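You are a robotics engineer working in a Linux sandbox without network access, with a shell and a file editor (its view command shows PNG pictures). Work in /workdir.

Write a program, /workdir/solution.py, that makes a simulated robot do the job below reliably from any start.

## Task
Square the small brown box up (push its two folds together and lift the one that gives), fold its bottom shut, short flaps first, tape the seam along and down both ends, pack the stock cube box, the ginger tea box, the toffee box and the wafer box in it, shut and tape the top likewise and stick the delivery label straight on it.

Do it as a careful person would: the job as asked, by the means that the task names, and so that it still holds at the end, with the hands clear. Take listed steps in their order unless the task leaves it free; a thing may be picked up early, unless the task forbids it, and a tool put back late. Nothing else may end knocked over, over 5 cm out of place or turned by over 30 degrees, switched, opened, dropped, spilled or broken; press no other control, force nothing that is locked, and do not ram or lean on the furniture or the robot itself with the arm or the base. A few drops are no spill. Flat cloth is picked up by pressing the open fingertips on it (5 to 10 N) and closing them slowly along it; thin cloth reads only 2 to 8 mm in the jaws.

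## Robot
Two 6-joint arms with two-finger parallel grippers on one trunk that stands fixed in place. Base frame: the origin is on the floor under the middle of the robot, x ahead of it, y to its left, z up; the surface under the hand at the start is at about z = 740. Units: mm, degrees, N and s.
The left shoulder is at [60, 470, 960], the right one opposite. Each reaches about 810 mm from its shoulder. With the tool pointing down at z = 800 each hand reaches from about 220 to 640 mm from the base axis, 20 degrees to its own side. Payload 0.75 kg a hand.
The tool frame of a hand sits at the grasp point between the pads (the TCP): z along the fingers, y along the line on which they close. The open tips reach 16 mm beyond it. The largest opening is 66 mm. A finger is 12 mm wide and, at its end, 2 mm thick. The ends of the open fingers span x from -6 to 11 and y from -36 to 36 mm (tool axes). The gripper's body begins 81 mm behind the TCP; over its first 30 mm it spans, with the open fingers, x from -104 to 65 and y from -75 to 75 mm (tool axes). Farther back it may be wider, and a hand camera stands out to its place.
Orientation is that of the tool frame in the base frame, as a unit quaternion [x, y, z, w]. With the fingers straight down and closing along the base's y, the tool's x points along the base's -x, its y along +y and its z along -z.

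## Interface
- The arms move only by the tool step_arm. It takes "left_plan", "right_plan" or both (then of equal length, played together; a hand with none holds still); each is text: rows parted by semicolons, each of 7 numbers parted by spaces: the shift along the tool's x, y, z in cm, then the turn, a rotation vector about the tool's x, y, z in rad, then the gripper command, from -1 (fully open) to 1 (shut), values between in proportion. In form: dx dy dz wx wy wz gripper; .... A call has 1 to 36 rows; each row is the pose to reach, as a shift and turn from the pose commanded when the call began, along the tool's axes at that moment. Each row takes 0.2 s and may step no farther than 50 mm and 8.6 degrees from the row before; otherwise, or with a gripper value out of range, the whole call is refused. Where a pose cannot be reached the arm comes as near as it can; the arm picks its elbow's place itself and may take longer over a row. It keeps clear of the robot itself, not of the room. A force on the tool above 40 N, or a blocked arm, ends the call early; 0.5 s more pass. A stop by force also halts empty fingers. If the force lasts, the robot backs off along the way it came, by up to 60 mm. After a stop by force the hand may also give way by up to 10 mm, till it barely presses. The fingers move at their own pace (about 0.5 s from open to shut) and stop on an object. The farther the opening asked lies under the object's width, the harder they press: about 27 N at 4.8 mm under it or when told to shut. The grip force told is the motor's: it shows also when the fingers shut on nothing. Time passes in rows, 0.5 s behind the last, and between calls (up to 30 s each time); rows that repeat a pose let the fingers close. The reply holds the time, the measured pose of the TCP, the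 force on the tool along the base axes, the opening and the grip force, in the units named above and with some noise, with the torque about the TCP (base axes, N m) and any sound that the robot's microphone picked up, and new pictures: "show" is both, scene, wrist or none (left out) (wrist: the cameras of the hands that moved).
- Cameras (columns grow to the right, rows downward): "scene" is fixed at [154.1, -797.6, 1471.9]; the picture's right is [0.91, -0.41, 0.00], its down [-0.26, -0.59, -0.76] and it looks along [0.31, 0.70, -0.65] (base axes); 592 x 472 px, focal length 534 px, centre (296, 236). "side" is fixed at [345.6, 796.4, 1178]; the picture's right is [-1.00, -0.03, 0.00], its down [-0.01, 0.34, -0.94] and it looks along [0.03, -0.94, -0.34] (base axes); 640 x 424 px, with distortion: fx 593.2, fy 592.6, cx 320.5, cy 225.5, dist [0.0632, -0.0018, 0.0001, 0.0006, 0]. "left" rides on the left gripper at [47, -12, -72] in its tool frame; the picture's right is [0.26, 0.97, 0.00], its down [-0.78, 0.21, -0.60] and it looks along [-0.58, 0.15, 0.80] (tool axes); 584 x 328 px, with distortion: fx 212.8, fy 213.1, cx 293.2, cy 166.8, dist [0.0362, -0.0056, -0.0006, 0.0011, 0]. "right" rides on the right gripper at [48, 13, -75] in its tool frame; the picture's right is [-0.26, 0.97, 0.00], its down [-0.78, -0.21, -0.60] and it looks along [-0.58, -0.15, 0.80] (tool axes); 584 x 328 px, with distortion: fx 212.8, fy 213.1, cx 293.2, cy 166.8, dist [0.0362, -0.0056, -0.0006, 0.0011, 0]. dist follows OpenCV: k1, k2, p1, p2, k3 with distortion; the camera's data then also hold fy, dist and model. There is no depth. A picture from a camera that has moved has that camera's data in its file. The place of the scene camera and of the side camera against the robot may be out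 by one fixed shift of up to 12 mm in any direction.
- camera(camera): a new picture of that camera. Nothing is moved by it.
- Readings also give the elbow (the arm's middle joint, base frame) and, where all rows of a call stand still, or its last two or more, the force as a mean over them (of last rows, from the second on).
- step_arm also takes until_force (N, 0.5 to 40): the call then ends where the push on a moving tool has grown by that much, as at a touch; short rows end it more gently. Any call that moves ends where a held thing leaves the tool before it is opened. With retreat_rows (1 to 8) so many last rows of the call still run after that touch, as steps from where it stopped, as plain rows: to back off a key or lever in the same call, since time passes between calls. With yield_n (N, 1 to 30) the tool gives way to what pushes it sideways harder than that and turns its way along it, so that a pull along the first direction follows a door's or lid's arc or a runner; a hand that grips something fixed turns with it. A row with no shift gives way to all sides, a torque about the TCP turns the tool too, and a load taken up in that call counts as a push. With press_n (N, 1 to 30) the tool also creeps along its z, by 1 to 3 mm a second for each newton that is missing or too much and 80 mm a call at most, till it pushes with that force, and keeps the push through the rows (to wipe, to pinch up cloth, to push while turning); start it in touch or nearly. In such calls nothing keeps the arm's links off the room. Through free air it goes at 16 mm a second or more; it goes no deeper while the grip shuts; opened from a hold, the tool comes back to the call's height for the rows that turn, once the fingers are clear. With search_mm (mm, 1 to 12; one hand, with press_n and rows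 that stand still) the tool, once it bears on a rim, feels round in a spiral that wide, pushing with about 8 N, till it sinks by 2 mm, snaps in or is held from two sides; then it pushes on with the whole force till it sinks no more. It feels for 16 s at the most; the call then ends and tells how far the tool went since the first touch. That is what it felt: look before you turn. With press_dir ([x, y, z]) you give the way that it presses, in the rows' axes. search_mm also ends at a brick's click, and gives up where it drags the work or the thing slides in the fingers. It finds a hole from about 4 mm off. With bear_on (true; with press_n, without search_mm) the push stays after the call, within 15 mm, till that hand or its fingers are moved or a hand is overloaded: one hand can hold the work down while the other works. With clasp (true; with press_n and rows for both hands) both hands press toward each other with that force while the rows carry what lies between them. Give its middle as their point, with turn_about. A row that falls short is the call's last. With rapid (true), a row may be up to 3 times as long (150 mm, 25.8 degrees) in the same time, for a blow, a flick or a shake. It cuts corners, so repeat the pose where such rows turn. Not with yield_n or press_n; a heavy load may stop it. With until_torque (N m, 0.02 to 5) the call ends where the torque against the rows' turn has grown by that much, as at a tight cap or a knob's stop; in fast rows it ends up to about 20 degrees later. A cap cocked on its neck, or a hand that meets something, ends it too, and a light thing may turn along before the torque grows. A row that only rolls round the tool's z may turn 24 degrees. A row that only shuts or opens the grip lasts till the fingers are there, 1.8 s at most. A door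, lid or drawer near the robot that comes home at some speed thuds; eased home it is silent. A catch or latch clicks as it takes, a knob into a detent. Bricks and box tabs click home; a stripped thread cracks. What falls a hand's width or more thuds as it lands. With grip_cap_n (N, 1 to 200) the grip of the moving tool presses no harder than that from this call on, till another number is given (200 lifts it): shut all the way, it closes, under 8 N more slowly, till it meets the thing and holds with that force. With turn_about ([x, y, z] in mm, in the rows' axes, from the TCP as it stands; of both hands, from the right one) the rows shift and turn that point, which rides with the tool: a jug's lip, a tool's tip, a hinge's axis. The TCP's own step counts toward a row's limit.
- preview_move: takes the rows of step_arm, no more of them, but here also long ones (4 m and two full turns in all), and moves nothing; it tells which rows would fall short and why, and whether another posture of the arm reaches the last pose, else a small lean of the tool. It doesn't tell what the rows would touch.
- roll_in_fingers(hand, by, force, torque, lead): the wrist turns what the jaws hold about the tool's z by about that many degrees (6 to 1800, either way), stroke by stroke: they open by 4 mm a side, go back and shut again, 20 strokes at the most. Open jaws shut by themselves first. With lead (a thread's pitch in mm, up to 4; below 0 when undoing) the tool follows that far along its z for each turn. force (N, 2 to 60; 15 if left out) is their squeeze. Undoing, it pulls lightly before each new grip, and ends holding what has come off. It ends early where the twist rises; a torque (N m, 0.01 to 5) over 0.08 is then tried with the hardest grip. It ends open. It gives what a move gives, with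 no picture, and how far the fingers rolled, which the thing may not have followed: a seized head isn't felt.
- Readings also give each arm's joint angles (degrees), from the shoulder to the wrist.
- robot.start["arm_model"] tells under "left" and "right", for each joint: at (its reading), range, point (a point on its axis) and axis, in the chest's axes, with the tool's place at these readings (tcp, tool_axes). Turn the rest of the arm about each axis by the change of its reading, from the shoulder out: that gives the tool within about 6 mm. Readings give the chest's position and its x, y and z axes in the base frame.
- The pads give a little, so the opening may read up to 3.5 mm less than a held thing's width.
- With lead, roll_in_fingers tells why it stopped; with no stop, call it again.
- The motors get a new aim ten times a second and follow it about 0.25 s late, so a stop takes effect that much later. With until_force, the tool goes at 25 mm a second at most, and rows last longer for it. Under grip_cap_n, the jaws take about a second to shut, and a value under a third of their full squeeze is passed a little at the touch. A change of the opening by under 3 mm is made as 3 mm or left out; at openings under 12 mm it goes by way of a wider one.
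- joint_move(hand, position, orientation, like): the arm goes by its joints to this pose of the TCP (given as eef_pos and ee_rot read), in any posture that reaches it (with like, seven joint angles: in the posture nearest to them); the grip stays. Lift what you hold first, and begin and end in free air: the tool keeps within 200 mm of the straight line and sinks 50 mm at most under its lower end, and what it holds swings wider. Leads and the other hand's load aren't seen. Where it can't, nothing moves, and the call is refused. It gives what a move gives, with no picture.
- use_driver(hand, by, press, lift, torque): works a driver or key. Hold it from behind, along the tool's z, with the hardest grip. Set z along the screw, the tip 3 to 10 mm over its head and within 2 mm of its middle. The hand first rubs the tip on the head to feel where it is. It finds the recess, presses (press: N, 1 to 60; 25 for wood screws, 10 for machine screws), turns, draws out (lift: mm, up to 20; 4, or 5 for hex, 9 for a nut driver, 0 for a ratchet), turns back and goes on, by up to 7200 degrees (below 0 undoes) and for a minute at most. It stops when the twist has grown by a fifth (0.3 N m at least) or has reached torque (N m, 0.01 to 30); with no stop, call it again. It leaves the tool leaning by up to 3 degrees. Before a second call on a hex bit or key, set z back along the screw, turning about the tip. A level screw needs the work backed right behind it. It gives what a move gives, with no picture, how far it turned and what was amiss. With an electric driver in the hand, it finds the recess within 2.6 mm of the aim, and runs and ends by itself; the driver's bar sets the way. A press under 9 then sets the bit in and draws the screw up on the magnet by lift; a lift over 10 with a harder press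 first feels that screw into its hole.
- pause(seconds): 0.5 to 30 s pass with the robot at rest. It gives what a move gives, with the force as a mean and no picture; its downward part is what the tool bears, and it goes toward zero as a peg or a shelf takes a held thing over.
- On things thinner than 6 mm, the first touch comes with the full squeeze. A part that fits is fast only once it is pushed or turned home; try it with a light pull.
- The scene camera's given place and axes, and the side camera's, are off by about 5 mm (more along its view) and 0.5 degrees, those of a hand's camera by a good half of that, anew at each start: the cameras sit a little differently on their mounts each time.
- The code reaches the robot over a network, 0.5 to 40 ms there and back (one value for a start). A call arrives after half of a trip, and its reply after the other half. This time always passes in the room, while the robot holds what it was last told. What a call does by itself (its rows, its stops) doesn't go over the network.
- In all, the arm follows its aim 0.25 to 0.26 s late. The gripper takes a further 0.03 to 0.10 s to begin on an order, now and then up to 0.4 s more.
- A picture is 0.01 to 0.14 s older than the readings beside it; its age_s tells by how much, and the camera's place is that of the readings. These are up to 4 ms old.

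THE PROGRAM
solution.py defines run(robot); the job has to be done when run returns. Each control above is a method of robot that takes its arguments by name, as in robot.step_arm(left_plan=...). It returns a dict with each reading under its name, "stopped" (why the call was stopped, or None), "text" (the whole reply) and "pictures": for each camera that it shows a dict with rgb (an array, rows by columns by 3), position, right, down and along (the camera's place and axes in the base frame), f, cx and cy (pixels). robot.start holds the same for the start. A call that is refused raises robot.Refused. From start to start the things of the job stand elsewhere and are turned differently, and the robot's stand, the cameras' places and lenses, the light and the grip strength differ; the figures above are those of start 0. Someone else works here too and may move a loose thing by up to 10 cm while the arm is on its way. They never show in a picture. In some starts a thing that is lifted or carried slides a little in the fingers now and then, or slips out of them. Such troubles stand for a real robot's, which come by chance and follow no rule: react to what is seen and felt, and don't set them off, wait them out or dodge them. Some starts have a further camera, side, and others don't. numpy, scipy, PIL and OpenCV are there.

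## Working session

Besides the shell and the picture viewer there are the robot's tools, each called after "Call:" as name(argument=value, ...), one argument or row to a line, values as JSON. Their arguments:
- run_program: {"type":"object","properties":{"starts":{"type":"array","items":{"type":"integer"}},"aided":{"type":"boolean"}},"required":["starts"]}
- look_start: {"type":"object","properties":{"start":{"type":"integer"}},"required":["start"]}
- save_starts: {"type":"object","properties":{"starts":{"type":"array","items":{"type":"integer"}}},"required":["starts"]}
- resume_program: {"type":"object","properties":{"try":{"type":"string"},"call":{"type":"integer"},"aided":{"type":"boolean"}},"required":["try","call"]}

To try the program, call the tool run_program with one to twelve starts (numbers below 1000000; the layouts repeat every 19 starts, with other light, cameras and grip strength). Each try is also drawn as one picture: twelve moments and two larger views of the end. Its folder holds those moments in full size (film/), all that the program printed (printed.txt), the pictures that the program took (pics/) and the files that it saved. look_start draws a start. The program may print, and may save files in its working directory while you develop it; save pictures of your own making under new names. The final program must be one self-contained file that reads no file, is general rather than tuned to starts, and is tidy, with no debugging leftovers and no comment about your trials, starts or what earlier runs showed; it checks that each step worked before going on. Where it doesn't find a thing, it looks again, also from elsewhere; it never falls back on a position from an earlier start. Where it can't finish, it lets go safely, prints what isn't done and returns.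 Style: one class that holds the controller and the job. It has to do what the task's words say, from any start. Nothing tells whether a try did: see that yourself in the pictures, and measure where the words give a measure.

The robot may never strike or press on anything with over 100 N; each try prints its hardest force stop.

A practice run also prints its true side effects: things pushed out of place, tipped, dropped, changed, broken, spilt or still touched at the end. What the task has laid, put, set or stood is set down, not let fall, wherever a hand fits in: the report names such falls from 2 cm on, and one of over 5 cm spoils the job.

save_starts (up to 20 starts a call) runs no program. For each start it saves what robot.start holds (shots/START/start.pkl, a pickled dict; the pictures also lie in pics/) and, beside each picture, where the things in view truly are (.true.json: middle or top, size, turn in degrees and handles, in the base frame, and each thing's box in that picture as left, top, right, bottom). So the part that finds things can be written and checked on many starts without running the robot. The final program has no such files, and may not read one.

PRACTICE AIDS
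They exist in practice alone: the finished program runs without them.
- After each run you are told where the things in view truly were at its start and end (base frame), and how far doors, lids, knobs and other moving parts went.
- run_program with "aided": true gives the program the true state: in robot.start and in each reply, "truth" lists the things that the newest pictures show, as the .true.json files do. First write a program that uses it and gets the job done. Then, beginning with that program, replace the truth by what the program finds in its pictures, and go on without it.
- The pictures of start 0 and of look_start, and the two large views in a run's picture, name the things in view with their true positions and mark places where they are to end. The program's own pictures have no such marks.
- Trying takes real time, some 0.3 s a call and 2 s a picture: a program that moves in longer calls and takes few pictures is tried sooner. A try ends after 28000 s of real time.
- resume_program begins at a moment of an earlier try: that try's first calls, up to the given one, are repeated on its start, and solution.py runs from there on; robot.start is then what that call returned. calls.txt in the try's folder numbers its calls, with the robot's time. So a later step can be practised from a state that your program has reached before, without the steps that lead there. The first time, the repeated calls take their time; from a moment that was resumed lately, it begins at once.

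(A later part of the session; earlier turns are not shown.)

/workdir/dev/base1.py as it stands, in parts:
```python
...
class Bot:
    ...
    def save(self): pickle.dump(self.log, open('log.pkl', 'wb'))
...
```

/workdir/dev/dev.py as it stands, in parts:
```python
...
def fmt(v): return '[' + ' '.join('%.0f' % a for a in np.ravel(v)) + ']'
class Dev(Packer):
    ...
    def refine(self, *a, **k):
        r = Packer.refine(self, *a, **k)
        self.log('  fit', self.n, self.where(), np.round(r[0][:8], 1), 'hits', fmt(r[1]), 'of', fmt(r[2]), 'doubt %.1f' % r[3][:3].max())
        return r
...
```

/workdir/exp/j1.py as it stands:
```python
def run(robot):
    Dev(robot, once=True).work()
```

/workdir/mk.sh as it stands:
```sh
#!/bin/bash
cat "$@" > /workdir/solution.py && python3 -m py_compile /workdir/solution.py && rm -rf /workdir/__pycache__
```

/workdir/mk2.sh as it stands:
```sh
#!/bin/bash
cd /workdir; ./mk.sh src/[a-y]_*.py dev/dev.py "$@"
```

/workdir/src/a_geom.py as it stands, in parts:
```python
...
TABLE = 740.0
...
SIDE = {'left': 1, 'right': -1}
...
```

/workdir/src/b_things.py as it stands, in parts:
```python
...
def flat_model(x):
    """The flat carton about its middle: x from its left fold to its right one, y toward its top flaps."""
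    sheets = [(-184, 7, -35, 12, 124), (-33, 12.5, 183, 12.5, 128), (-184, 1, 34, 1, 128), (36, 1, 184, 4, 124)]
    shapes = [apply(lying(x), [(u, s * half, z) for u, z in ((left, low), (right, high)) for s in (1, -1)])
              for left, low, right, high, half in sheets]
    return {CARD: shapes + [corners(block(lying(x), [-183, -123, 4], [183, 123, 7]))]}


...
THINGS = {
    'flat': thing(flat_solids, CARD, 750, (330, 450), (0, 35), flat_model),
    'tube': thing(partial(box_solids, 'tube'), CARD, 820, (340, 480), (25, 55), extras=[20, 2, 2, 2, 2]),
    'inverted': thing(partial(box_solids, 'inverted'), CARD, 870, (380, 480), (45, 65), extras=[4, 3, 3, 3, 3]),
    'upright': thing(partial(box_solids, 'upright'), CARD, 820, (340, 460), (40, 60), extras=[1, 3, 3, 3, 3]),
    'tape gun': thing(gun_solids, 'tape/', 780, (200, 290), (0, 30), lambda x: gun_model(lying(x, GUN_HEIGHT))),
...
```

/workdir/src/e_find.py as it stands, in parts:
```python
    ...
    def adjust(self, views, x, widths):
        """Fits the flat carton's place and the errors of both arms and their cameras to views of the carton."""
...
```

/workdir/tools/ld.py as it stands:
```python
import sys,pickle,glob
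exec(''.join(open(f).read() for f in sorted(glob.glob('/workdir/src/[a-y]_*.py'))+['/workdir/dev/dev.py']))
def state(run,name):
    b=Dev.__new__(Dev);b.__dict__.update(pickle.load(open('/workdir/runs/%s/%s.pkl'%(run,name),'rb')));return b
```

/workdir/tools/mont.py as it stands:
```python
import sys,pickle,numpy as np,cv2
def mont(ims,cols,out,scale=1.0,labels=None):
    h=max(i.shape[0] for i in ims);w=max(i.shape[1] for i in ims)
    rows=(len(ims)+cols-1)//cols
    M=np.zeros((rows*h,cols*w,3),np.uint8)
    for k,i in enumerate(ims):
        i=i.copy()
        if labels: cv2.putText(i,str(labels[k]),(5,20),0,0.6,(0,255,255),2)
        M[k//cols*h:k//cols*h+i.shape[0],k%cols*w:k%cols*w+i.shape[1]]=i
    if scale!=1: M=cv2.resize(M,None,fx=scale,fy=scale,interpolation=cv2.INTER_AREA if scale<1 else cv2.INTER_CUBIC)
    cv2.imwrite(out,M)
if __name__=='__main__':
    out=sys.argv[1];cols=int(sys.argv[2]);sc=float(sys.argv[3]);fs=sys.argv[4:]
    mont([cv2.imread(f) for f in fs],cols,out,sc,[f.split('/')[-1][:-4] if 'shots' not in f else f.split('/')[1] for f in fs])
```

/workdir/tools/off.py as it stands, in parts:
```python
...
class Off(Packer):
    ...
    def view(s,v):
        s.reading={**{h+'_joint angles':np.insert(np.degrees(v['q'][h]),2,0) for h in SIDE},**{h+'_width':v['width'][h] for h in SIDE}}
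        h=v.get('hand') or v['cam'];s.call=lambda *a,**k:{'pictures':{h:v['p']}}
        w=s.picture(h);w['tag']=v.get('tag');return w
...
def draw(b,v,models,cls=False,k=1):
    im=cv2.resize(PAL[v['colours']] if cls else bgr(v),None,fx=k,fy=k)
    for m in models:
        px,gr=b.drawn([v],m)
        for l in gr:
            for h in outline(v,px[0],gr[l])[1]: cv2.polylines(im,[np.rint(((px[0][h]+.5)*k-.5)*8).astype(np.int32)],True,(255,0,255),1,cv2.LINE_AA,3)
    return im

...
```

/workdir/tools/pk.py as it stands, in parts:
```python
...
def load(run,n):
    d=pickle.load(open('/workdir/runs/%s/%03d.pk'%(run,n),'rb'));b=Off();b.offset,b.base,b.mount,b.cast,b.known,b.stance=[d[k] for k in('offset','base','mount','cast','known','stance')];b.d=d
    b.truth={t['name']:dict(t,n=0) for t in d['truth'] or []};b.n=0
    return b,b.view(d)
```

```bash
cd /workdir && cat tools/dry4.py; python3 -c "
import pickle, numpy as np
np.set_printoptions(precision=0, suppress=True, linewidth=200)
L=pickle.load(open('tools/layouts.pkl','rb'))
for k in sorted(L): print(k, {n[:4]: list(map(int,v[:3])) for n,v in L[k].items() if hasattr(v,'__len__') and len(v)<5} )
" | sed "s/[',:]//g"
```

```text
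# dry4.py starts...: the whole job, kinematic only
import sys,os
os.environ['OMP_NUM_THREADS']=os.environ['OPENBLAS_NUM_THREADS']='1'
exec(open('/workdir/tools/ld.py').read())
LAY=pickle.load(open('/workdir/tools/layouts.pkl','rb'))
class Dry(Packer):
    def __init__(s,st):
        class R:
            class Refused(Exception):pass
            start=pickle.load(open('/workdir/shots/%d/start.pkl'%st,'rb'))
        Packer.__init__(s,R);s.st=st;s.out=[];s.n=0;s.pics=0
    def call(s,control,**a):
        r=dict(s.reading);r['text']='clock';r['stopped']=None;n=0;s.n+=1;s.heard+='rip snap'
        for h in SIDE:
            r[h+'_joint angles']=np.insert(np.degrees(s.wanted[h]),2,0)
            if h+'_plan' in a:
                f=sys._getframe(4);r[h+'_width']=s.opening[h] or (f.f_locals['width'] if f.f_code.co_name=='take' else r[h+'_width'] if h in s.holding else 2.4)
                A=np.array([[0]*7]+[[float(v) for v in x.split()] for x in a[h+'_plan'].split(';')]);n=len(A)
                Rr=Rotation.from_rotvec(A[:,3:6]);d=np.linalg.norm(np.diff(A[:,:3],axis=0),axis=1).max()*10;t=np.degrees((Rr[:-1].inv()*Rr[1:]).magnitude()).max()
                if d>50 or t>8.6: s.out.append('STEP %s %.0f %.1f %s'%(h,d,t,f.f_code.co_name))
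        r['clock']+=.2*n+.3;s.reading=r;return r
    def play(s,paths,**o):
        for h,p in paths.items():
            if len(paths)==1:
                g=s.arm_gap(h,np.array(p)).min()
                if g<float(os.environ.get('G',-9)):s.out.append('ARMS %s %.0f'%(s.caller(),g))
            ig=('box','table','arm',sys._getframe(2).f_locals.get('name'),sys._getframe(3).f_locals.get('name'));c=s.clearance(h,np.array(p),ig,max(s.opening[h],s.reading[h+'_width']*(h in s.holding))).min()
            if c<0 and not s.caller().startswith('peel'):s.out.append('HIT %s %s %.0f'%(s.caller(),min((n for n in s.solids if n not in ig),key=lambda n:s.clearance(h,np.array(p),[m for m in s.solids if m!=n]+['table','arm']).min())[:6],c))
        Packer.play(s,paths,**o)
    def caller(s):
        f=sys._getframe(2)
        while f.f_code.co_name in('move','together','both','reach','travel','jaws','settle'):f=f.f_back
        return '%s:%d'%(f.f_code.co_name,f.f_lineno)
    def survey(s):
        for n,x in LAY[s.st].items(): s.note(n,x)
    def picture(s,h):
        s.pics+=1;return dict(hand=h,joints=s.joints(h))
    def spot(s,v,name,*a,**k):return [s.known[name]]
    def fit(s,views,name,guesses):return s.known[name],True
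    def taped(s,end):
        try:Packer.taped(s,end)
        except KeyError:return sys._getframe(1).f_code.co_name!='turn_over'
    def sliding(s,*a):
        if len(a)==3 and sys._getframe(2).f_code.co_name!='fold_in':s.out.append('slide-'+sys._getframe(2).f_code.co_name)
        return Packer.sliding(s,*a)
    def log(s,*a):pass
    def unmoved(s,*a):s.pics+=1;return True
    def gun_in_hand(s,g):s.pics+=1;return pose(R=rot(EY,float(os.environ.get('S',0))))
    def reach(s,hand,poses,ignore=(),*a):
        m,p=s.rate(hand,poses,ignore,*a)
        if m<float(os.environ.get('M',5)):s.out.append('%s %s m%.0f'%(s.caller(),hand[0],m)+('(e%.0f c%.0f)'%(s.ease(p),s.clearance(hand,p,(*ignore,'arm'),*a).min()) if p is not None else ''))
        Packer.reach(s,hand,poses,ignore,*a)
    def shift_goods(s,name,*a):
        Packer.shift_goods(s,name,*a);sys._getframe(1).f_code.co_name=='make_room' and s.out.append('%s->%s'%(name[:3],fmt(s.known[name][:2])))
    def take(s,h,name,*a):
        o=Packer.take(s,h,name,*a)
        if (o[0]!=15 if len(o)==2 else o[1] or abs(o[0])>24):s.out.append('%s %s%s'%(h[0],name[:3],o))
        return o
    def choose_places(s):
        p=Packer.choose_places(s)
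        if np.abs(s.bench-BENCH).max():s.out.append('bench '+fmt(s.bench))
        if np.abs(s.filling-FILLING).max():s.out.append('fill '+fmt(s.filling))
        if np.abs(p-s.known['flat']).max():s.out.append('drag '+fmt(p-s.known['flat']))
        return p
if os.path.exists('/workdir/tools/dry_more.py'):exec(open('/workdir/tools/dry_more.py').read())
def one(st):
    b=Dry(st);t0=time.process_time()
    for k,(what,step) in enumerate(b.steps()):
        try: step()
        except Trouble as e:
            b.out.append('ERR %s: %s %s'%(what,e,['%s:%d'%(f.name,f.lineno) for f in traceback.extract_tb(sys.exc_info()[2])][1:4]));break
    if list(b.packed.values())!=list(GOODS):b.out.append('order '+''.join(n[0] for n in b.packed.values()))
    return '%d t%d n%d p%d cpu%d | '%(st,b.reading['clock'],b.n,b.pics,time.process_time()-t0)+'; '.join(dict.fromkeys(b.out))
if __name__=='__main__':
    import multiprocessing as mp
    with mp.Pool(os.cpu_count()) as P:
        for r in P.imap(one,[int(a) for a in sys.argv[1:]] or range(19)):print(r,flush=True)
0 {flat [492 -274 -52] stoc [340 80 -7] ging [362 188 -79] toff [470 8 137] wafe [443 196 -95] feed [559 233 30] tape [491 -566 17] leaf [763 -263 -17]}
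1 {flat [400 -195 -64] stoc [301 81 11] ging [289 215 27] toff [429 60 164] wafe [425 203 168] feed [573 167 12] tape [440 -515 27] leaf [692 -175 13]}
2 {flat [357 -271 -111] stoc [398 -23 -160] ging [384 144 -175] toff [347 271 96] wafe [610 -57 -71] feed [572 94 6] tape [401 -591 5] leaf [655 -380 -13]}
3 {flat [346 -191 -97] stoc [529 57 93] ging [285 196 4] toff [396 128 -12] wafe [391 269 -67] feed [520 202 14] tape [400 -500 5] leaf [688 -215 9]}
4 {flat [403 -230 -87] stoc [257 144 -22] ging [259 260 14] toff [431 62 32] wafe [412 204 -18] feed [546 127 19] tape [417 -492 0] leaf [620 -169 -6]}
5 {flat [341 -228 -74] stoc [264 54 -14] ging [252 188 -7] toff [401 119 4] wafe [391 267 -93] feed [526 86 18] tape [346 -566 0] leaf [701 -262 -21]}
6 {flat [324 -264 -114] stoc [252 14 0] ging [346 242 15] toff [355 -10 -8] wafe [325 135 126] feed [493 44 17] tape [394 -576 27] leaf [638 -202 -6]}
7 {flat [332 -226 -79] stoc [330 60 -93] ging [304 259 74] toff [448 64 -40] wafe [456 219 21] feed [598 136 -23] tape [540 -480 20] leaf [735 -257 -8]}
8 {flat [434 -221 -73] stoc [296 34 16] ging [241 159 -3] toff [415 35 -84] wafe [404 218 154] feed [540 58 35] tape [430 -513 -1] leaf [627 -268 5]}
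9 {flat [412 -179 -84] stoc [408 68 171] ging [328 271 85] toff [442 170 96] wafe [589 260 -172] feed [610 132 -21] tape [566 -408 18] leaf [779 -229 -1]}
10 {flat [396 -225 -73] stoc [352 87 -107] ging [336 238 -14] toff [447 103 51] wafe [561 -25 -152] feed [570 118 27] tape [423 -497 3] leaf [655 -186 0]}
11 {flat [376 -165 -107] stoc [231 85 1] ging [359 99 164] toff [330 294 -62] wafe [295 193 -5] feed [482 155 29] tape [344 -483 2] leaf [662 -268 5]}
12 {flat [380 -236 -85] stoc [292 -3 175] ging [338 165 -4] toff [424 55 36] wafe [282 277 164] feed [543 120 25] tape [411 -530 27] leaf [675 -187 -6]}
13 {flat [392 -307 -106] stoc [299 -30 -13] ging [273 90 53] toff [449 -18 66] wafe [518 146 -11] feed [596 19 -1] tape [417 -689 20] leaf [703 -452 15]}
14 {flat [389 -150 -90] stoc [315 94 -118] ging [398 232 8] toff [455 147 -86] wafe [436 321 7] feed [545 180 0] tape [414 -486 10] leaf [737 -171 0]}
15 {flat [287 -263 -76] stoc [253 12 117] ging [280 212 -116] toff [389 -7 -14] wafe [370 105 -82] feed [529 -11 4] tape [414 -553 21] leaf [645 -345 8]}
16 {flat [396 -245 -80] stoc [573 -47 -34] ging [416 98 -3] toff [485 173 -11] wafe [441 8 174] feed [642 94 1] tape [416 -565 5] leaf [773 -263 12]}
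17 {flat [418 -204 -123] stoc [283 -21 27] ging [271 144 -119] toff [459 93 177] wafe [428 205 154] feed [566 138 -17] tape [491 -488 25] leaf [710 -137 -1]}
18 {flat [395 -244 -91] stoc [330 8 -89] ging [351 223 -37] toff [477 22 29] wafe [470 142 71] feed [614 124 -24] tape [457 -563 31] leaf [710 -303 18]}
```

```bash
cd /workdir && ./lg 060_start35 45 125 | cut -c1-230
```

```text
fit 45 survey/adjust:1144 [ 389.1 -248. -81.4 -0.5 0.3 -0.2 3.2 0.8] hits [86 149 56 109 91 108 130 150 99 120 98 95 106 110 109 111 103 106] of [94 171 72 153 148 155 150 164 162 155 118 154 137 141 158 143 107 137] doubt 8.8
fit 45 survey/fit:1159 [ 564.9 -650.4 26.3] hits [0 22 0 49 0 3 0 0 15 0 5 0 21 0 0 0 50 0] of [0 22 0 52 0 3 0 0 17 0 8 0 27 8 14 0 52 0] doubt 0.6
fit 45 survey/fit:1159 [636.9 89.1 0.2] hits [25 0 23 0 0 0 15 12 0 0 0 7 0 0 0 7 0 0] of [25 0 23 0 0 0 15 12 0 0 0 23 0 0 0 28 0 0] doubt 0.6
fit 45 survey/fit:1159 [ 759.3 -266.1 14.7] hits [18 34 9 23 0 17 0 0 0 27 17 12 0 0 36 24 23 11] of [18 35 15 23 0 17 0 0 0 27 17 13 0 0 36 24 23 11] doubt 0.4
fit 45 survey/fit:1159 [566.2 -50.3 -34.5 0. ] hits [16 1 10 0 31 3 23 28 24 18 4 17 0 0 0 21 32 1] of [16 1 10 0 31 4 33 34 24 19 4 24 0 0 0 23 32 1] doubt 0.4
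fit 45 survey/fit:1159 [411.8 95.3 -3.4 0. ] hits [23 0 31 19 12 0 0 0 18 47 67 15 0 0 14 0 0 0] of [23 0 31 27 12 0 0 0 18 63 76 31 0 0 27 10 0 0] doubt 0.2
fit 45 survey/fit:1159 [480.7 171. -10.7 0. ] hits [22 0 25 14 0 0 0 0 24 4 0 3 0 0 0 4 0 0] of [22 0 25 14 0 0 0 0 24 4 0 7 0 0 10 18 0 0] doubt 1.1
fit 45 survey/fit:1159 [435.7 5.5 -6.2 0. ] hits [15 0 21 33 17 0 13 7 25 16 27 20 0 0 1 12 0 0] of [22 0 29 34 25 0 13 7 28 18 32 34 0 0 17 16 0 0] doubt 0.4
MARK 1 call 45
fit 47 see/fit:1083 [ 389.6 -248.1 -81.1] hits [153] of [197] doubt 0.3
SAW flat [390 -248 -81] error [-7 -2 0]
fit 49 see/fit:1083 [410.4 94.8 -3.2 0. ] hits [66] of [66] doubt 0.3
SAW ginger tea box [410 95 -3 0] error [-6 -2 0]
51 lift_goods/take:1177 L [406 95 820] e[-2 0 0] F[1 -1 1]
52 take/settle:1178 L [406 95 817] e[-2 0 -3] F[0 0 2]
fit 53 take/unmoved:1179 [411.1 95.9 -2.9 0. ] hits [82] of [85] doubt 0.2
54 lift_goods/take:1180 L [406 94 775] e[-2 -1 -3] F[0 0 2]
55 take/jaws:1181 L [406 94 774] e[-2 -1 -4] F[1 -1 6] w51.4 g6
56 shift_goods/lift_goods:1223 L [406 94 852] e[-2 -1 -36] F[0 -1 1] w29.2
> 56 stopped in row 7 (left hand): the held thing left the tool
TROUBLE 56 square the box Trouble('stopped in row 7 (left hand): the held thing left the tool
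59 put_back/put:1194 L [412 91 819] e[4 -4 16] F[1 -1 2]
60 put/settle:1195 L [408 95 803] e[0 0 0] F[1 -1 2]
61 put_back/put:1196 L [411 92 795] e[3 -3 17] F[-4 5 20] ginge [419 92 760] y-2 t0
62 put/jaws:1198 L [410 84 796] e[2 -11 18] F[0 -6 23] w65.2 g0 ginge [420 116 759] y-2 t0
63 put_back/put:1199 L [410 94 898] e[3 -1 10] F[0 0 -3] ginge [418 121 760] y-2 t0
fit 67 see/fit:1083 [ 390.4 -252.1 -81.3] hits [112] of [176] doubt 0.3
SAW flat [390 -252 -81] error [-6 -6 0]
fit 69 see/fit:1083 [414.1 119.8 -2.7 0. ] hits [56] of [57] doubt 0.4
SAW ginger tea box [414 120 -3 0] error [-4 -1 -1]
fit 71 see/fit:1083 [414.4 120.1 -2.7 0. ] hits [60] of [61] doubt 0.4
SAW ginger tea box [414 120 -3 0] error [-4 -1 -1]
73 lift_goods/take:1177 L [416 117 835] e[4 -3 15] F[2 -1 2]
74 take/settle:1178 L [412 120 819] e[0 0 -1] F[2 -1 3]
fit 75 take/unmoved:1179 [413.4 120.1 -2.5 0. ] hits [82] of [86] doubt 0.2
76 lift_goods/take:1180 L [411 120 777] e[-1 0 -1] F[0 0 1]
77 take/jaws:1181 L [411 120 775] e[-1 0 -3] F[0 -1 4] w51.4 g6
78 shift_goods/lift_goods:1223 L [414 119 898] e[2 -1 10] F[0 0 -3] w51.4 ginge [421 121 883] y-2 t2
79 reach/travel:906 L [302 82 895] e[3 -2 9] F[3 -6 -1] w51.4 ginge [304 85 880] y152 t2
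80 reach/travel:906 L [268 77 895] e[1 -3 10] F[3 -4 -1] w51.4 ginge [271 78 879] y-164 t2
81 shift_goods/put:1194 L [269 76 830] e[1 -4 13] F[1 -1 1] w51.4 ginge [271 76 814] y-164 t2
82 put/settle:1195 L [267 80 817] e[-1 -1 0] F[-1 0 0] w51.4 ginge [269 80 801] y-164 t1
83 shift_goods/put:1196 L [266 79 775] e[-2 -1 0] F[1 -2 2] w51.4 ginge [269 79 760] y-164 t1
84 put/jaws:1198 L [266 80 775] e[-1 -1 -1] F[1 0 1] g0 ginge [462 10 26] y143 t90
> 84 heard: thud
85 shift_goods/put:1199 L [268 77 895] e[1 -4 10] F[0 -1 -3]
fit 87 see/fit:1083 [435.5 5.9 -6.3 0. ] hits [60] of [60] doubt 0.4
SAW wafer box [435 6 -6 0] error [-6 -2 0]
89 lift_goods/take:1177 L [403 7 828] e[3 -3 16] F[-3 5 2]
90 take/settle:1178 L [403 6 815] e[3 -4 3] F[-2 3 1]
fit 91 take/unmoved:1179 [435. 6.3 -6.9 0. ] hits [72] of [79] doubt 0.3
92 lift_goods/take:1180 L [419 5 777] e[1 -3 3] F[-2 5 2]
93 take/jaws:1181 L [420 4 777] e[2 -4 3] F[-2 4 2] w53.0 g4 wafer [441 5 759] y175 t0
94 shift_goods/lift_goods:1223 L [387 9 888] e[2 -3 11] F[3 -6 -2] w53.0 wafer [407 10 870] y175 t1
95 reach/travel:906 L [339 154 896] e[2 -1 9] F[2 -4 -2] w53.0 wafer [357 159 877] y-164 t1
96 shift_goods/put:1194 L [340 151 831] e[2 -5 13] F[1 -1 2] w53.0 wafer [358 157 812] y-164 t1
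97 put/settle:1195 L [339 156 818] e[1 1 0] F[0 0 1] w53.0 wafer [356 162 799] y-164 t1
98 shift_goods/put:1196 L [339 157 777] e[1 1 0] F[-2 1 5] w53.0 wafer [357 162 759] y-164 t0
99 put/jaws:1198 L [338 157 775] e[0 2 -1] F[0 0 2] g0
100 shift_goods/put:1199 L [340 154 895] e[3 -1 8] F[0 0 -2]
fit 102 see/fit:1083 [ 390.1 -251.1 -81.7] hits [115] of [172] doubt 0.3
SAW flat [390 -251 -82] error [-6 -5 -1]
fit 105 square/unmoved:1373 [ 384.5 -250.7 -79.7] hits [91] of [125] doubt 0.5
106 square:1375 L [369 -53 770] e[6 -5 18] F[-2 4 1] R [413 -411 763] e[-2 -1 0] F[-4 -3 16] small [385 -172 746] y-81 t2
107 square:1376 R [413 -389 763] e[1 -6 0] F[-2 -6 11] w65.6 small [386 -159 746] y-81 t2
108 square:1377 R [408 -365 829] e[-1 -1 -7] F[0 0 -2] small [390 -153 742] y-84 t0
109 square:1378 R [402 -316 883] e[0 -2 -7] F[1 0 -2]
110 square:1379 L [373 -105 795] e[3 -4 16] F[0 0 1] R [400 -298 899] e[1 -2 -7] F[-3 -2 -1]
111 square:1380 R [400 -299 896] e[0 -1 -5] F[1 0 2]
112 square:1381 L [355 15 887] e[1 -2 10] F[2 -3 -2]
113 square:1382 R [405 -332 919] e[1 -1 -7] F[0 0 -3]
114 square:1382 R [409 -349 968] e[2 -1 -7] F[0 0 -3]
fit 116 see/fit:1083 [ 310.1 -298.3 6.3 -11.1 0. 0. 0. 0. ] hits [70] of [103] doubt 0.4
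SAW tube [310 -298 6 -11 0 0 0 0] error [-88 -76 0]
MARK 2 call 116
119 stand_up:1393 R [212 -287 896] e[-1 0 -1] F[-1 1 2]
120 stand_up/jaws:1394 R [213 -288 895] e[0 -1 -2] F[-1 2 0] g18
121 stand_up/jaws:1395 R [214 -289 895] e[0 -1 -2] F[-1 2 1] w65.8 g0
TROUBLE 121 stand it up Trouble('the fingers missed the flap') ['stand_up:1396']
123 let_go:1693 R [168 -280 949] e[1 0 -1] F[0 1 -2] w65.8
```

```bash
cd /workdir && grep -E "adjust|survey/fit" runs/060_start25/log.txt | cut -c1-330; ./mk2.sh exp/j1.py; timeout 500 python3 tools/dry4.py
```

```text
fit 8 survey/adjust:1140 [ 331. -279. -113.3 0.2 -0.3 -0.6 0.4 -2.9] hits [60 144 74 103] of [62 160 89 106] doubt 11.1
fit 46 survey/adjust:1144 [ 338.6 -267.2 -115.4 0.4 0.8 -1. -2.8 -4.7] hits [51 128 72 93 23 119 92 61 126 14 30 81 76 87 53 123 106 82] of [62 171 78 95 135 137 163 79 166 132 118 185 81 155 91 148 140 192] doubt 8.8
fit 57 survey/adjust:1140 [ 338.7 -271. -113.7 0.5 0.3 -0.1 -1.4 -3.7] hits [42 160 78 105] of [45 172 90 107] doubt 10.7
fit 96 survey/adjust:1144 [ 336. -265.5 -114.9 0.7 0.3 -0.2 -2.8 -4.6] hits [42 153 76 107 126 0 114 86 102 75 123 81 99 79 66 126 97 60] of [42 182 90 111 157 113 142 110 134 93 163 181 116 88 75 152 118 145] doubt 8.8
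fit 108 survey/adjust:1140 [ 341.3 -264.6 -113.5 0.8 0.1 -0.3 -2.2 -3. ] hits [48 134 102 100] of [49 161 107 104] doubt 10.8
fit 147 survey/adjust:1144 [ 333.5 -263.9 -114.2 0.8 -0.4 0.5 -2.8 -4.5] hits [25 144 89 88 87 103 0 112 132 116 104 121 123 68 109 133 126 129] of [47 169 109 98 121 185 129 132 165 170 131 187 142 82 150 171 178 188] doubt 8.8
fit 147 survey/fit:1159 [ 407.1 -576.9 29.8] hits [0 12 0 43 4 2 1 6 12 0 0 46 0 19 0 36 14 34] of [0 54 0 47 10 5 11 6 50 0 3 54 0 23 12 56 26 55] doubt 0.2
fit 147 survey/fit:1159 [498.8 47. 17.1] hits [31 0 25 7 21 0 6 29 15 0 34 5 11 0 0 0 9 1] of [31 0 33 24 23 0 31 29 15 0 42 9 11 0 0 0 20 6] doubt 0.3
fit 147 survey/fit:1159 [ 642.1 -207. -6.6] hits [6 21 3 21 12 7 0 14 22 12 9 0 0 3 16 4 27 0] of [9 21 5 21 13 8 24 24 22 12 16 0 0 3 16 9 29 0] doubt 0.6
fit 147 survey/fit:1159 [255.5 14.9 1.3 0. ] hits [17 15 0 0 6 13 4 0 30 32 0 20 0 0 17 0 12 20] of [30 36 0 0 7 24 13 0 53 45 0 32 0 0 20 0 13 37] doubt 0.4
fit 147 survey/fit:1159 [349. 244.3 15.5 0. ] hits [19 0 2 0 0 0 0 0 0 0 0 0 0 0 14 0 6 0] of [27 0 13 0 0 0 0 0 0 0 0 0 0 0 18 0 9 0] doubt 1.2
fit 147 survey/fit:1159 [360.3 -8.1 -7. 0. ] hits [16 18 10 10 20 21 0 25 11 13 37 22 7 0 18 0 20 23] of [23 20 14 15 27 21 28 26 13 13 45 40 7 0 23 0 22 40] doubt 0.3
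fit 147 survey/fit:1159 [329.7 136.3 124.9 0. ] hits [20 13 2 0 14 0 0 0 16 0 0 0 0 0 15 0 12 0] of [27 19 2 0 14 0 8 0 20 0 0 0 0 0 21 0 19 0] doubt 0.8
0 t1021 n326 p66 cpu15 | 
1 t981 n310 p64 cpu15 | 
2 t1037 n326 p66 cpu16 | drag [0 0 20]; sto->[265 80]; r waf[24, 28, -1]
3 t1013 n320 p66 cpu18 | fill [355 -220 0]; l sto[12, -9, -1]
4 t1048 n328 p66 cpu20 | bench [355 -135 -30]; fill [370 -205 0]
5 t1006 n311 p64 cpu15 | fill [370 -220 0]; r tap[11, 40]
6 t1094 n346 p69 cpu16 | bench [365 -135 -26]; drag [0 0 20]; sto->[490 200]; tof->[265 40]; slide-turn_over
7 t977 n310 p64 cpu14 | 
8 t1070 n344 p70 cpu17 | bench [365 -135 -26]; fill [370 -220 0]; l tof[0, 9, 1]; tof->[400 80]; sto->[265 40]; slide-peel
9 t979 n317 p66 cpu15 | sto->[265 80]
10 t1003 n310 p64 cpu15 | fill [370 -220 0]
11 t1037 n326 p66 cpu26 | fill [385 -190 6]; drag [0 0 17]; gin->[490 320]; r tap[11, 40]
12 t992 n310 p64 cpu13 | sto->[265 40]
13 t1020 n322 p66 cpu17 | drag [0 30 16]; tof->[400 40]; sto->[400 160]
14 t1021 n325 p66 cpu24 | fill [355 -205 0]; l tof[24, 9, -1]
15 t1042 n337 p68 cpu18 | bench [365 -135 -26]; fill [370 -220 0]; sto->[265 40]; tof->[490 120]
16 t1039 n335 p68 cpu18 | gin->[265 40]; waf->[355 120]; r sto[36, 28, 1]
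17 t998 n320 p66 cpu17 | drag [0 30 20]; tof->[355 80]; sto->[490 280]
18 t969 n306 p64 cpu15 | sto->[265 40]
```

```bash
cd /workdir && ls runs/060_start35 | grep -v '\.pk$' | tr '\n' ' '; ls runs/060_start35/film | tr '\n' ' '; sed -n 54,58p runs/060_start35/calls.txt | cut -c1-200;  sed -n 82,86p runs/060_start35/calls.txt | cut -c1-250; echo; cat runs/*/log.txt | grep '^> ' | cut -d' ' -f3- | sed -E 's/[0-9]+(\.[0-9]+)?/N/g; s/left hand|right hand/H/' | sort | uniq -c | sort -rn | cut -c1-270 | head -30; grep -l joint_move exp/* dev/* tools/*
```

```text
calls.txt film film.png log.txt m0.pkl m1.pkl m2.pkl m3.pkl pics printed.txt solution.py 00_0s.png 01_21s.png 02_50s.png 03_88s.png 04_121s.png 05_146s.png 06_172s.png 07_205s.png 08_246s.png 09_312s.png 10_338s.png 11_372s.png 54 157.2 s step_arm
55 160.2 s step_arm
56 162.6 s step_arm
57 162.6 s camera
58 164.2 s step_arm
82 217.6 s step_arm
83 219.7 s step_arm
84 221.1 s step_arm
85 223.2 s step_arm
86 231.5 s step_arm

    108 heard: rip
     35 heard: snap
     23 heard: rip, rip
     18 heard: rip, rip, rip, rip
      6 stopped in row N (H): the force on the tool passed its limit at N N (the readings are from after the stop); the commanded pose is now the measured one
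      6 heard: snap, rip
      5 stopped in row N (H): the arm was blocked; the commanded pose is now the measured one
      4 heard: rip, rip, rip
      2 stopped in row N (H): the held thing left the tool; the commanded pose is now the measured one
      2 heard: thud
      2 heard: snap, rip, rip
      2 heard: rip, snap, rip
      2 heard: rip, snap
      2 H out of reach, approached as far as the arm can: row N (row N: the arm can't take that pose from this posture; short by N mm and N degrees)
      1 stopped in row N (H): the arm was blocked (hand on something outside); the commanded pose is now the measured one
      1 heard: rip, rip, rip, rip, rip
dev/base0.py
dev/base1.py
tools/dry.py
```

```bash
cd /workdir && grep -n -B3 -A10 joint_move dev/base1.py | cut -c1-220; grep -c joint_move runs/0{0,1,2,3,4}*/calls.txt | grep -v ':0' | tr '\n' ' ' | cut -c1-900; cat runs/060_start35/printed.txt | cut -c1-300 | head; cat tools/full.py tools/ld.py; ls tools
```

```text
67-    def jump(self, h, T, near=None):
68-        self.trim[h] = np.zeros(6)
69-        q = self.solve(h, T, near); C = self.drive(h, q)
70:        r = self.robot.joint_move(hand=h, position=C[:3, 3].tolist(), orientation=Rot.from_matrix(C[:3, :3]).as_quat().tolist(), like=np.insert(np.degrees(q), 2, 0).tolist())
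71-        self.cmd[h] = C
72-        return self.note(r, 'jump')
73-    def rows(self, paths, grips=None, **kw):
74-        n = len(next(iter(paths.values())))
75-        for a in range(0, n, 36):
76-            args = {}; self.moving = list(paths)
77-            for h, P in paths.items():
78-                out = []; C0 = self.cmd[h]
79-                for k, q in enumerate(P[a:a + 36]):
80-                    self.cmd[h] = self.drive(h, q); D = inv(C0) @ self.cmd[h]
runs/002_start4/calls.txt:1 runs/003_start4/calls.txt:12 runs/004_start14/calls.txt:92 runs/004_start4/calls.txt:92 runs/004_start9/calls.txt:92 runs/005_start4/calls.txt:8 runs/006_start14/calls.txt:2 runs/007_start14/calls.txt:2 runs/008_start14/calls.txt:2 runs/009_start14/calls.txt:2 runs/010_start14/calls.txt:3 runs/011_start14/calls.txt:3 runs/012_start14/calls.txt:3 runs/013_start14/calls.txt:1 runs/014_start14/calls.txt:1 runs/015_start14/calls.txt:2 runs/016_start14/calls.txt:1 runs/017_start14/calls.txt:2 runs/018_start14/calls.txt:2 runs/020_start14/calls.txt:2 runs/021_start14/calls.txt:2 
Could not square the box: a move ended early: stopped in row 7 (left hand): the held thing left the tool; the commanded pose is now the measured one.
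Could not stand it up: the fingers missed the flap.
Could not stand it up: the fingers missed the flap.
Could not stand it up: the fingers missed the flap.
Not done: stand it up, shut and tape its bottom, turn it over, pack the first of the goods, pack the second of the goods, pack the third of the goods, pack the last of the goods, shut and tape the top, stick the label on, clear the hands.
# full.py cols scale files.pk -> view/a.png
import sys,pickle,numpy as np,cv2,os
sys.path.insert(0,'/workdir/tools')
from mont import mont
cols,sc=int(sys.argv[1]),float(sys.argv[2]);ims=[]
for f in sys.argv[3:]:
    p=pickle.load(open(f,'rb'))['p'];im=p['rgb'][:,:,::-1]
    ims.append(cv2.resize((255*(im/255.)**.8).astype(np.uint8),None,fx=sc,fy=sc,interpolation=cv2.INTER_CUBIC))
mont(ims,cols,'/workdir/view/a.png',labels=[f.split('start')[-1].rsplit('.',1)[0] for f in sys.argv[3:]])
import sys,pickle,glob
exec(''.join(open(f).read() for f in sorted(glob.glob('/workdir/src/[a-y]_*.py'))+['/workdir/dev/dev.py']))
def state(run,name):
    b=Dev.__new__(Dev);b.__dict__.update(pickle.load(open('/workdir/runs/%s/%s.pkl'%(run,name),'rb')));return b
bench.py
crop.py
dry.py
dry2.py
dry3.py
dry4.py
ed.py
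fitarm.py
fitarm2.py
fitkp.py
full.py
grip.py
gunmap.py
gunv.py
lay.py
layouts.pkl
layouts.py
ld.py
mont.py
off.py
ov.py
pk.py
plot.py
pnp.py
sag.py
sag2.py
sag3.py
sub.py
t_cal.py
t_kin.py
t_rep.py
why.py
```

```bash
cd /workdir && python3 -c "
from PIL import Image
a=[Image.open('runs/060_start35/film/'+n) for n in ('07_205s.png','08_246s.png')]
print(a[0].size)
w,h=a[0].size
o=Image.new('RGB',(2*w,h))
for i,b in enumerate(a):o.paste(b,(i*w,0))
o.save('view/a.png')"
```

```text
(640, 400)
```

View /workdir/view/a.png

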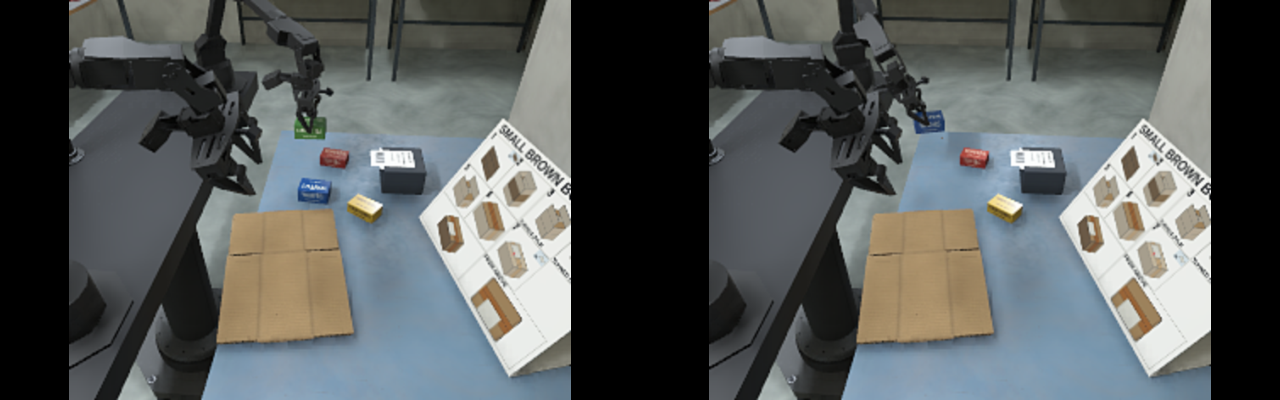

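```bash
cd /workdir
ls shots | tr '\n' ' '; ls shots/16 shots/16/pics; python3 - <<'E'
import pickle,numpy as np,cv2,json
ims=[]
for st in range(19):
    s=pickle.load(open('shots/%d/start.pkl'%st,'rb'))
    p=s['pictures']['scene']
    X,Y=np.meshgrid(np.arange(950,100,-5.),np.arange(600,-850,-5.),indexing='ij')
    P=np.stack([X,Y,np.full_like(X,740)],-1)-p['position']
    z=P@np.array(p['along']);u=P@np.array(p['right'])/z*p['f']+p['cx'];v=P@np.array(p['down'])/z*p['f']+p['cy']
    im=cv2.remap(p['rgb'],u.astype('f'),v.astype('f'),cv2.INTER_LINEAR)[:,:,::-1].copy()
    for x in (200,300): cv2.line(im,(0,int((950-x)/5)),(300,int((950-x)/5)),(0,0,255),1)
    for y in (400,0): cv2.line(im,(int((600-y)/5),0),(int((600-y)/5),200),(0,255,255),1)
    cv2.putText(im,str(st),(3,14),0,.5,(255,255,255),1);ims.append(im)
ims.append(np.zeros_like(im))
cv2.imwrite('view/a.png',np.vstack([np.hstack(ims[i:i+5]) for i in range(0,20,5)]))
print([t['name'] for t in json.load(open('shots/16/pics/000_scene.true.json'))] if 0 else '')
E
```

```text
0 1 10 11 12 13 14 15 16 17 18 19 2 3 4 5 6 7 8 9 shots/16:
pics
start.pkl

shots/16/pics:
000_left.json
000_left.png
000_left.true.json
000_right.json
000_right.png
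000_right.true.json
000_scene.json
000_scene.png
000_scene.true.json
000_side.json
000_side.png
000_side.true.json
```

View /workdir/view/a.png

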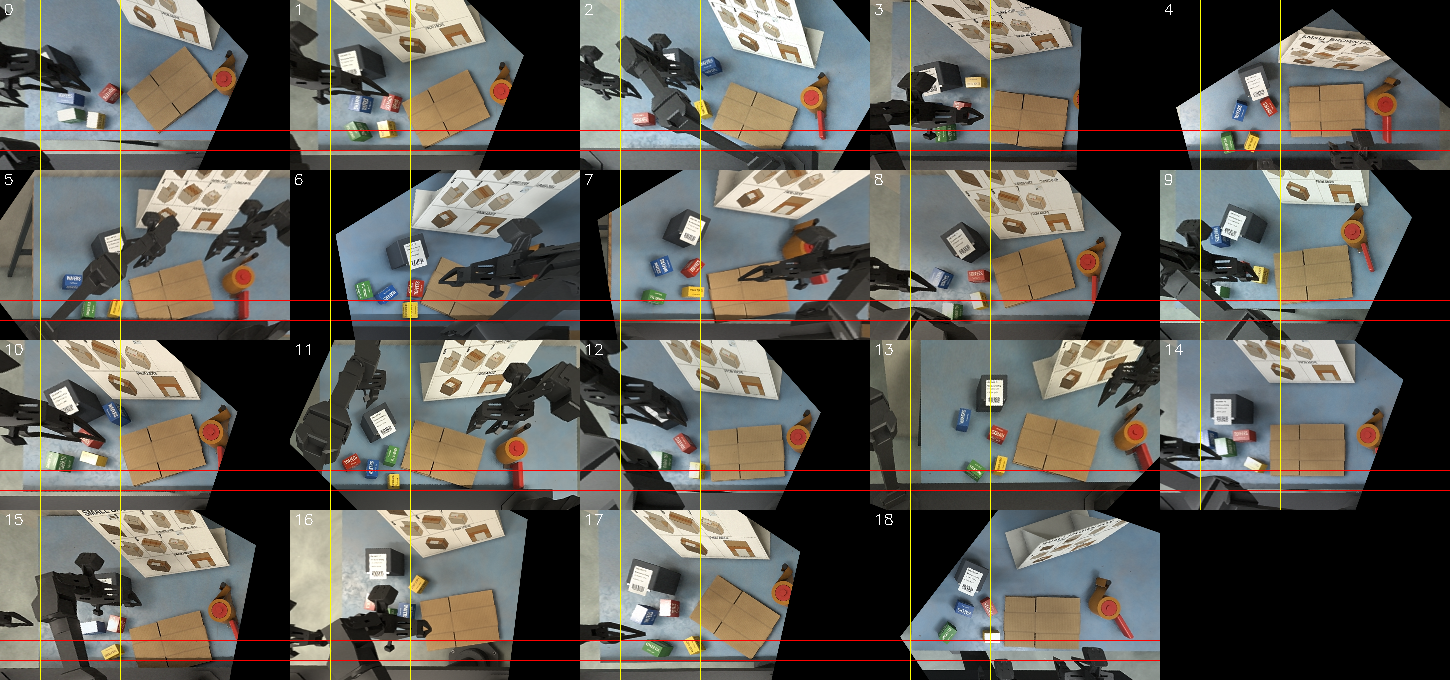

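```bash
cd /workdir && cat tools/ov.py tools/pk.py | cut -c1-260; ls runs/060_start25/*.pk | sed 's/.*\///' | tr '\n' ' ' | cut -c1-500
```

```text
# ov.py file.pk hand half scale : overlays the hand's balls
exec(open('/workdir/tools/ld.py').read())
sys.path.insert(0,'/workdir/tools')
from mont import mont
def proj0(p,X):
    P=(X-p['position'])@np.column_stack([p['right'],p['down'],p['along']]);x=P[:,:2]/P[:,2:];k=p.get('dist',[0]*5);r=(x*x).sum(1)[:,None]
    return x*(1+k[0]*r+k[1]*r*r)*p['f']+[p['cx'],p['cy']],p['f']/P[:,2]
ims=[]
for f in sys.argv[4:]:
    d=pickle.load(open(f,'rb'));h=sys.argv[1];half,sc=int(sys.argv[2]),float(sys.argv[3]);p=d['p']
    T=shifted(forward(h,d['q'][h]+d['offset'][h]),d['base'][h]);bl=hand_balls(h,d['width'][h]);u,s=proj0(p,apply(T,bl[:,:3]));c=u.mean(0).astype(int)-half
    im=np.pad(p['rgb'][:,:,::-1],((400,400),(400,400),(0,0)))[400+c[1]:400+c[1]+2*half,400+c[0]:400+c[0]+2*half]
    im=cv2.resize((255*(im/255.)**.5).astype(np.uint8),None,fx=sc,fy=sc,interpolation=cv2.INTER_CUBIC)
    for a,r in zip((u-c)*sc,s*bl[:,3]*sc): cv2.circle(im,tuple(a.astype(int)),int(r),(0,255,0),1)
    ims.append(im)
mont(ims,len(ims),'/workdir/view/a.png')
exec(open('/workdir/tools/off.py').read())
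def load(run,n):
    d=pickle.load(open('/workdir/runs/%s/%03d.pk'%(run,n),'rb'));b=Off();b.offset,b.base,b.mount,b.cast,b.known,b.stance=[d[k] for k in('offset','base','mount','cast','known','stance')];b.d=d
    b.truth={t['name']:dict(t,n=0) for t in d['truth'] or []};b.n=0
    return b,b.view(d)
004.pk 005.pk 007.pk 008.pk 011.pk 013.pk 015.pk 018.pk 021.pk 023.pk 026.pk 030.pk 032.pk 035.pk 037.pk 040.pk 043.pk 046.pk 047.pk 053.pk 054.pk 056.pk 057.pk 060.pk 062.pk 064.pk 067.pk 069.pk 072.pk 075.pk 079.pk 081.pk 084.pk 087.pk 090.pk 093.pk 096.pk 097.pk 104.pk 105.pk 107.pk 108.pk 111.pk 114.pk 116.pk 118.pk 121.pk 123.pk 126.pk 130.pk 132.pk 135.pk 138.pk 141.pk 144.pk 147.pk 149.pk 151.pk 155.pk 166.pk 170.pk 183.pk 188.pk 192.pk 193.pk 198.pk 202.pk 203.pk 
```

```bash
cd /workdir && cat tools/off.py | cut -c1-300
```

```text
exec(open('/workdir/tools/ld.py').read())
sys.path.insert(0,'/workdir/tools')
from mont import mont
class Off(Packer):
    def __init__(s,st=14):
        class R: start=pickle.load(open('/workdir/shots/%d/start.pkl'%st,'rb'))
        Packer.__init__(s,R)
    def view(s,v):
        s.reading={**{h+'_joint angles':np.insert(np.degrees(v['q'][h]),2,0) for h in SIDE},**{h+'_width':v['width'][h] for h in SIDE}}
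        h=v.get('hand') or v['cam'];s.call=lambda *a,**k:{'pictures':{h:v['p']}}
        w=s.picture(h);w['tag']=v.get('tag');return w
PAL=np.array([(200,150,110),(128,128,128),(70,120,170),(0,120,255),(0,255,255),(0,200,0),(0,0,255),(255,0,0),(50,50,50),(255,255,255),(60,0,60)],np.uint8)
def bgr(v):
    return np.ascontiguousarray(v['rgb'][:,:,::-1]).astype(np.uint8)
def draw(b,v,models,cls=False,k=1):
    im=cv2.resize(PAL[v['colours']] if cls else bgr(v),None,fx=k,fy=k)
    for m in models:
        px,gr=b.drawn([v],m)
        for l in gr:
            for h in outline(v,px[0],gr[l])[1]: cv2.polylines(im,[np.rint(((px[0][h]+.5)*k-.5)*8).astype(np.int32)],True,(255,0,255),1,cv2.LINE_AA,3)
    return im

def old_views(run):
    L=pickle.load(open('/workdir/runs/%s/log.pkl'%run,'rb'));out=[];r=None
    for l in L:
        if 'clock' in l['r']: r=l['r']
        if l['what']=='cam' and l['name'] in SIDE and r: out.append(dict(p=l['r']['pictures'][l['name']],hand=l['name'],q={h:np.radians(np.delete(r[h+'_joint angles'],2)) for h in SIDE},width={h:r[h+'_width'] for h in SIDE},truth=l['r'].get('truth') or []))
    return out
```

```bash
cd /workdir && cat > tools/show.py <<'E'
# show.py run state_n name cols scale n...: pictures with the model of `name` as known at state_n; 'c' suffix = classes
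exec(open('/workdir/tools/pk.py').read())
run,sn,name,cols,sc=sys.argv[1:6]
b,_=load(run,int(sn));ims=[]
for n in sys.argv[6:]:
    v=b.view(pickle.load(open('/workdir/runs/%s/%03d.pk'%(run,int(n.rstrip('c'))),'rb')))
    x=eval(os.environ['X']) if 'X' in os.environ else b.known[name]
    ims.append(draw(b,v,[THINGS[name]['model'](np.array(x))],n.endswith('c'),float(sc)))
mont(ims,int(cols),'/workdir/view/a.png',labels=sys.argv[6:])
E
python3 tools/show.py 060_start25 149 flat 3 .8 11 23 26 62 116 62c
```

```text
(no output)
```

View /workdir/view/a.png

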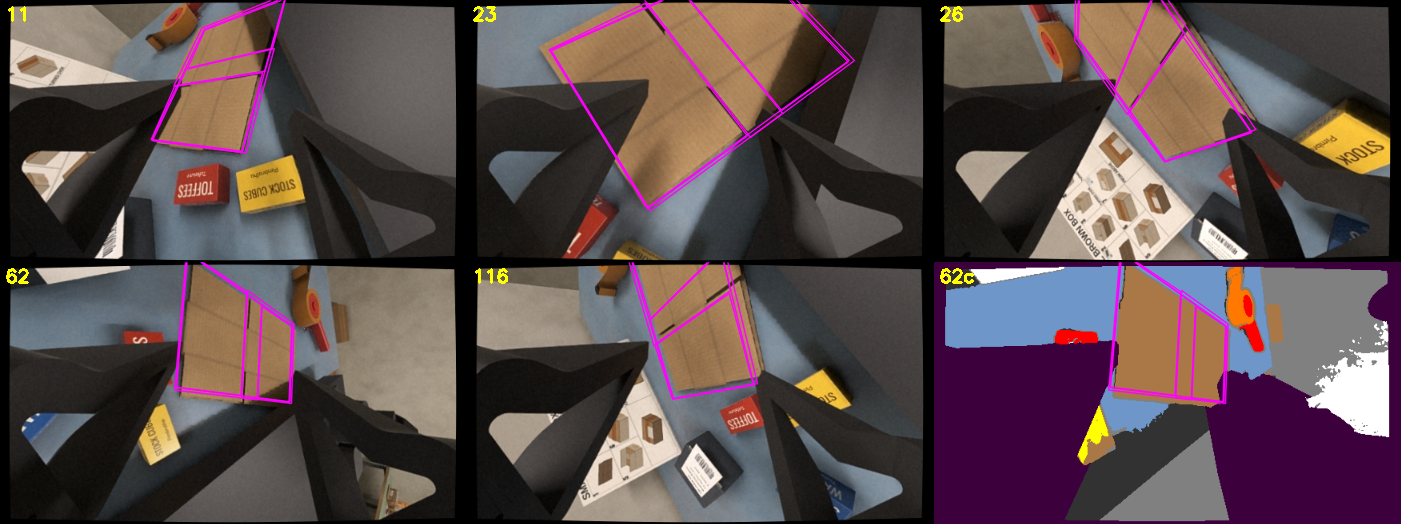

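```bash
cd /workdir && cat > /tmp/c1.py <<'E'
exec(open('/workdir/tools/pk.py').read())
run='060_start25'
b,_=load(run,149)
fs=[f for f in sorted(glob.glob('/workdir/runs/%s/*.pk'%run))];D=[(int(f[-6:-3]),pickle.load(open(f,'rb'))) for f in fs]
D=[(n,d) for n,d in D if d['cam'] in SIDE and n<148]
V=[b.view(d) for n,d in D]
x=np.r_[b.known['flat'],np.zeros(30)]
x,sh=b.adjust(V,x,(40,30,30,20,20,10,5,3,2,2))
print(x[:3],x[3:18],x[18:])
for (n,d),v,s in zip(D,V,sh):
    if d['cam']=='left':
        q0=v['joints'].copy()
        def model(e):
            v['joints']=q0+np.radians(np.r_[0,0,0,e]);return flat_model(x)
        e,h,so,_=b.refine([v],model,np.zeros(3),[3]*3,widths=(20,10,5,3,2))
        print(n,fmt(np.degrees(q0)),'%.2f'%s,e,'%.2f'%(h[0]/so[0]),'age %.2f'%d['p'].get('age_s',-1))
print(np.round([s for (n,d),s in zip(D,sh) if d['cam']=='right'],2))
E
python3 /tmp/c1.py
```

```text
[ 336.1 -265.6 -114.9] [  0.7   0.8  -0.6  -2.8  -4.6   1.8 -11.   -2.    4.3  -1.9   1.1   2.    0.1  -0.1  -0.1] [-0.2  0.8 -0.2 -0.7 -0.2 -3.5 11.   2.   1.3 -1.6  0.2  0.9  0.2  0.1  0. ]
4 [53 15 60 4 107 39] 0.81 [0.2 0.1 0.2] 0.83 age 0.03
7 [56 11 68 -12 93 40] 0.82 [0.3 0.1 0.4] 0.89 age 0.04
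11 [58 19 129 -34 -36 151] 0.17 [-2.4  0.2  0.7] 0.73 age 0.04
13 [86 15 106 107 -37 121] 0.86 [-0.2 -0.1  0.4] 0.87 age 0.04
15 [95 55 34 132 -88 146] 0.53 [ 0.2 -0.1  0.4] 0.60 age 0.02
18 [38 50 45 -141 -83 123] 0.80 [-0.3  0.1 -1.2] 0.76 age 0.02
21 [60 33 55 -160 -68 -128] 0.87 [-0.1 -0.   0. ] 0.78 age 0.01
23 [69 38 83 -25 14 -160] 0.11 [ 9.1  0.3 -9.8] 0.74 age 0.03
26 [75 28 95 161 -12 -86] 0.10 [-3.5  0.1  3.4] 0.87 age 0.02
53 [50 14 63 7 111 35] 0.98 [0.  0.1 0.1] 0.94 age 0.01
56 [53 9 70 -9 96 36] 0.86 [0.3 0.2 0.5] 0.87 age 0.03
60 [79 49 33 -29 76 -136] 0.77 [ 0.1 -0.   0. ] 0.81 age 0.03
62 [60 10 113 -1 8 -138] 0.01 [-5.   0.1 -0.7] 0.24 age 0.04
64 [82 28 71 160 -60 -159] 0.84 [-0.  -0.2 -0.1] 0.79 age 0.02
67 [79 54 38 150 -70 137] 0.79 [-0.2 -0.2  0.2] 0.85 age 0.02
69 [82 16 116 85 -31 159] 0.79 [ 0.1 -0.   0.1] 0.80 age 0.03
72 [50 31 81 -146 -44 128] 0.80 [ 0.  -0.1  0.1] 0.78 age 0.04
75 [54 45 46 -149 -64 -121] 0.77 [-0.  -0.  -0.1] 0.76 age 0.02
104 [54 23 49 7 116 39] 0.98 [0.1 0.2 0.1] 1.00 age 0.04
107 [56 18 58 -10 101 38] 0.74 [ 0.4 -0.1  0.4] 0.96 age 0.02
111 [88 19 100 -54 34 155] 0.51 [ 0.6 -0.1 -0.1] 0.79 age 0.02
114 [84 35 88 112 -44 150] 0.61 [-0.1  0.   0.2] 0.61 age 0.01
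116 [74 15 106 160 -10 -66] 0.00 [-9.  -0.7  8.7] 0.62 age 0.04
118 [79 55 38 158 -70 -158] 0.82 [ 0.   0.1 -0.1] 0.79 age 0.04
121 [60 44 40 -161 -72 -122] 0.81 [-0.1 -0.  -0.1] 0.78 age 0.04
123 [81 30 98 -90 32 -96] 0.56 [ 0.1  0.3 -0. ] 0.66 age 0.02
126 [39 41 54 -138 -79 158] 0.78 [ 0.2 -0.1  0.1] 0.79 age 0.02
[0.7 0.9 0.5 0.9 0.6 0.7 0.8 0.8 0.4 0.8 1.  0.5 0.9 0.8 0.9 0.7 0.8 0.5 0.8 0.9 0.6 0.9 0.8 0.7 0.8 0.7 0.7]
```

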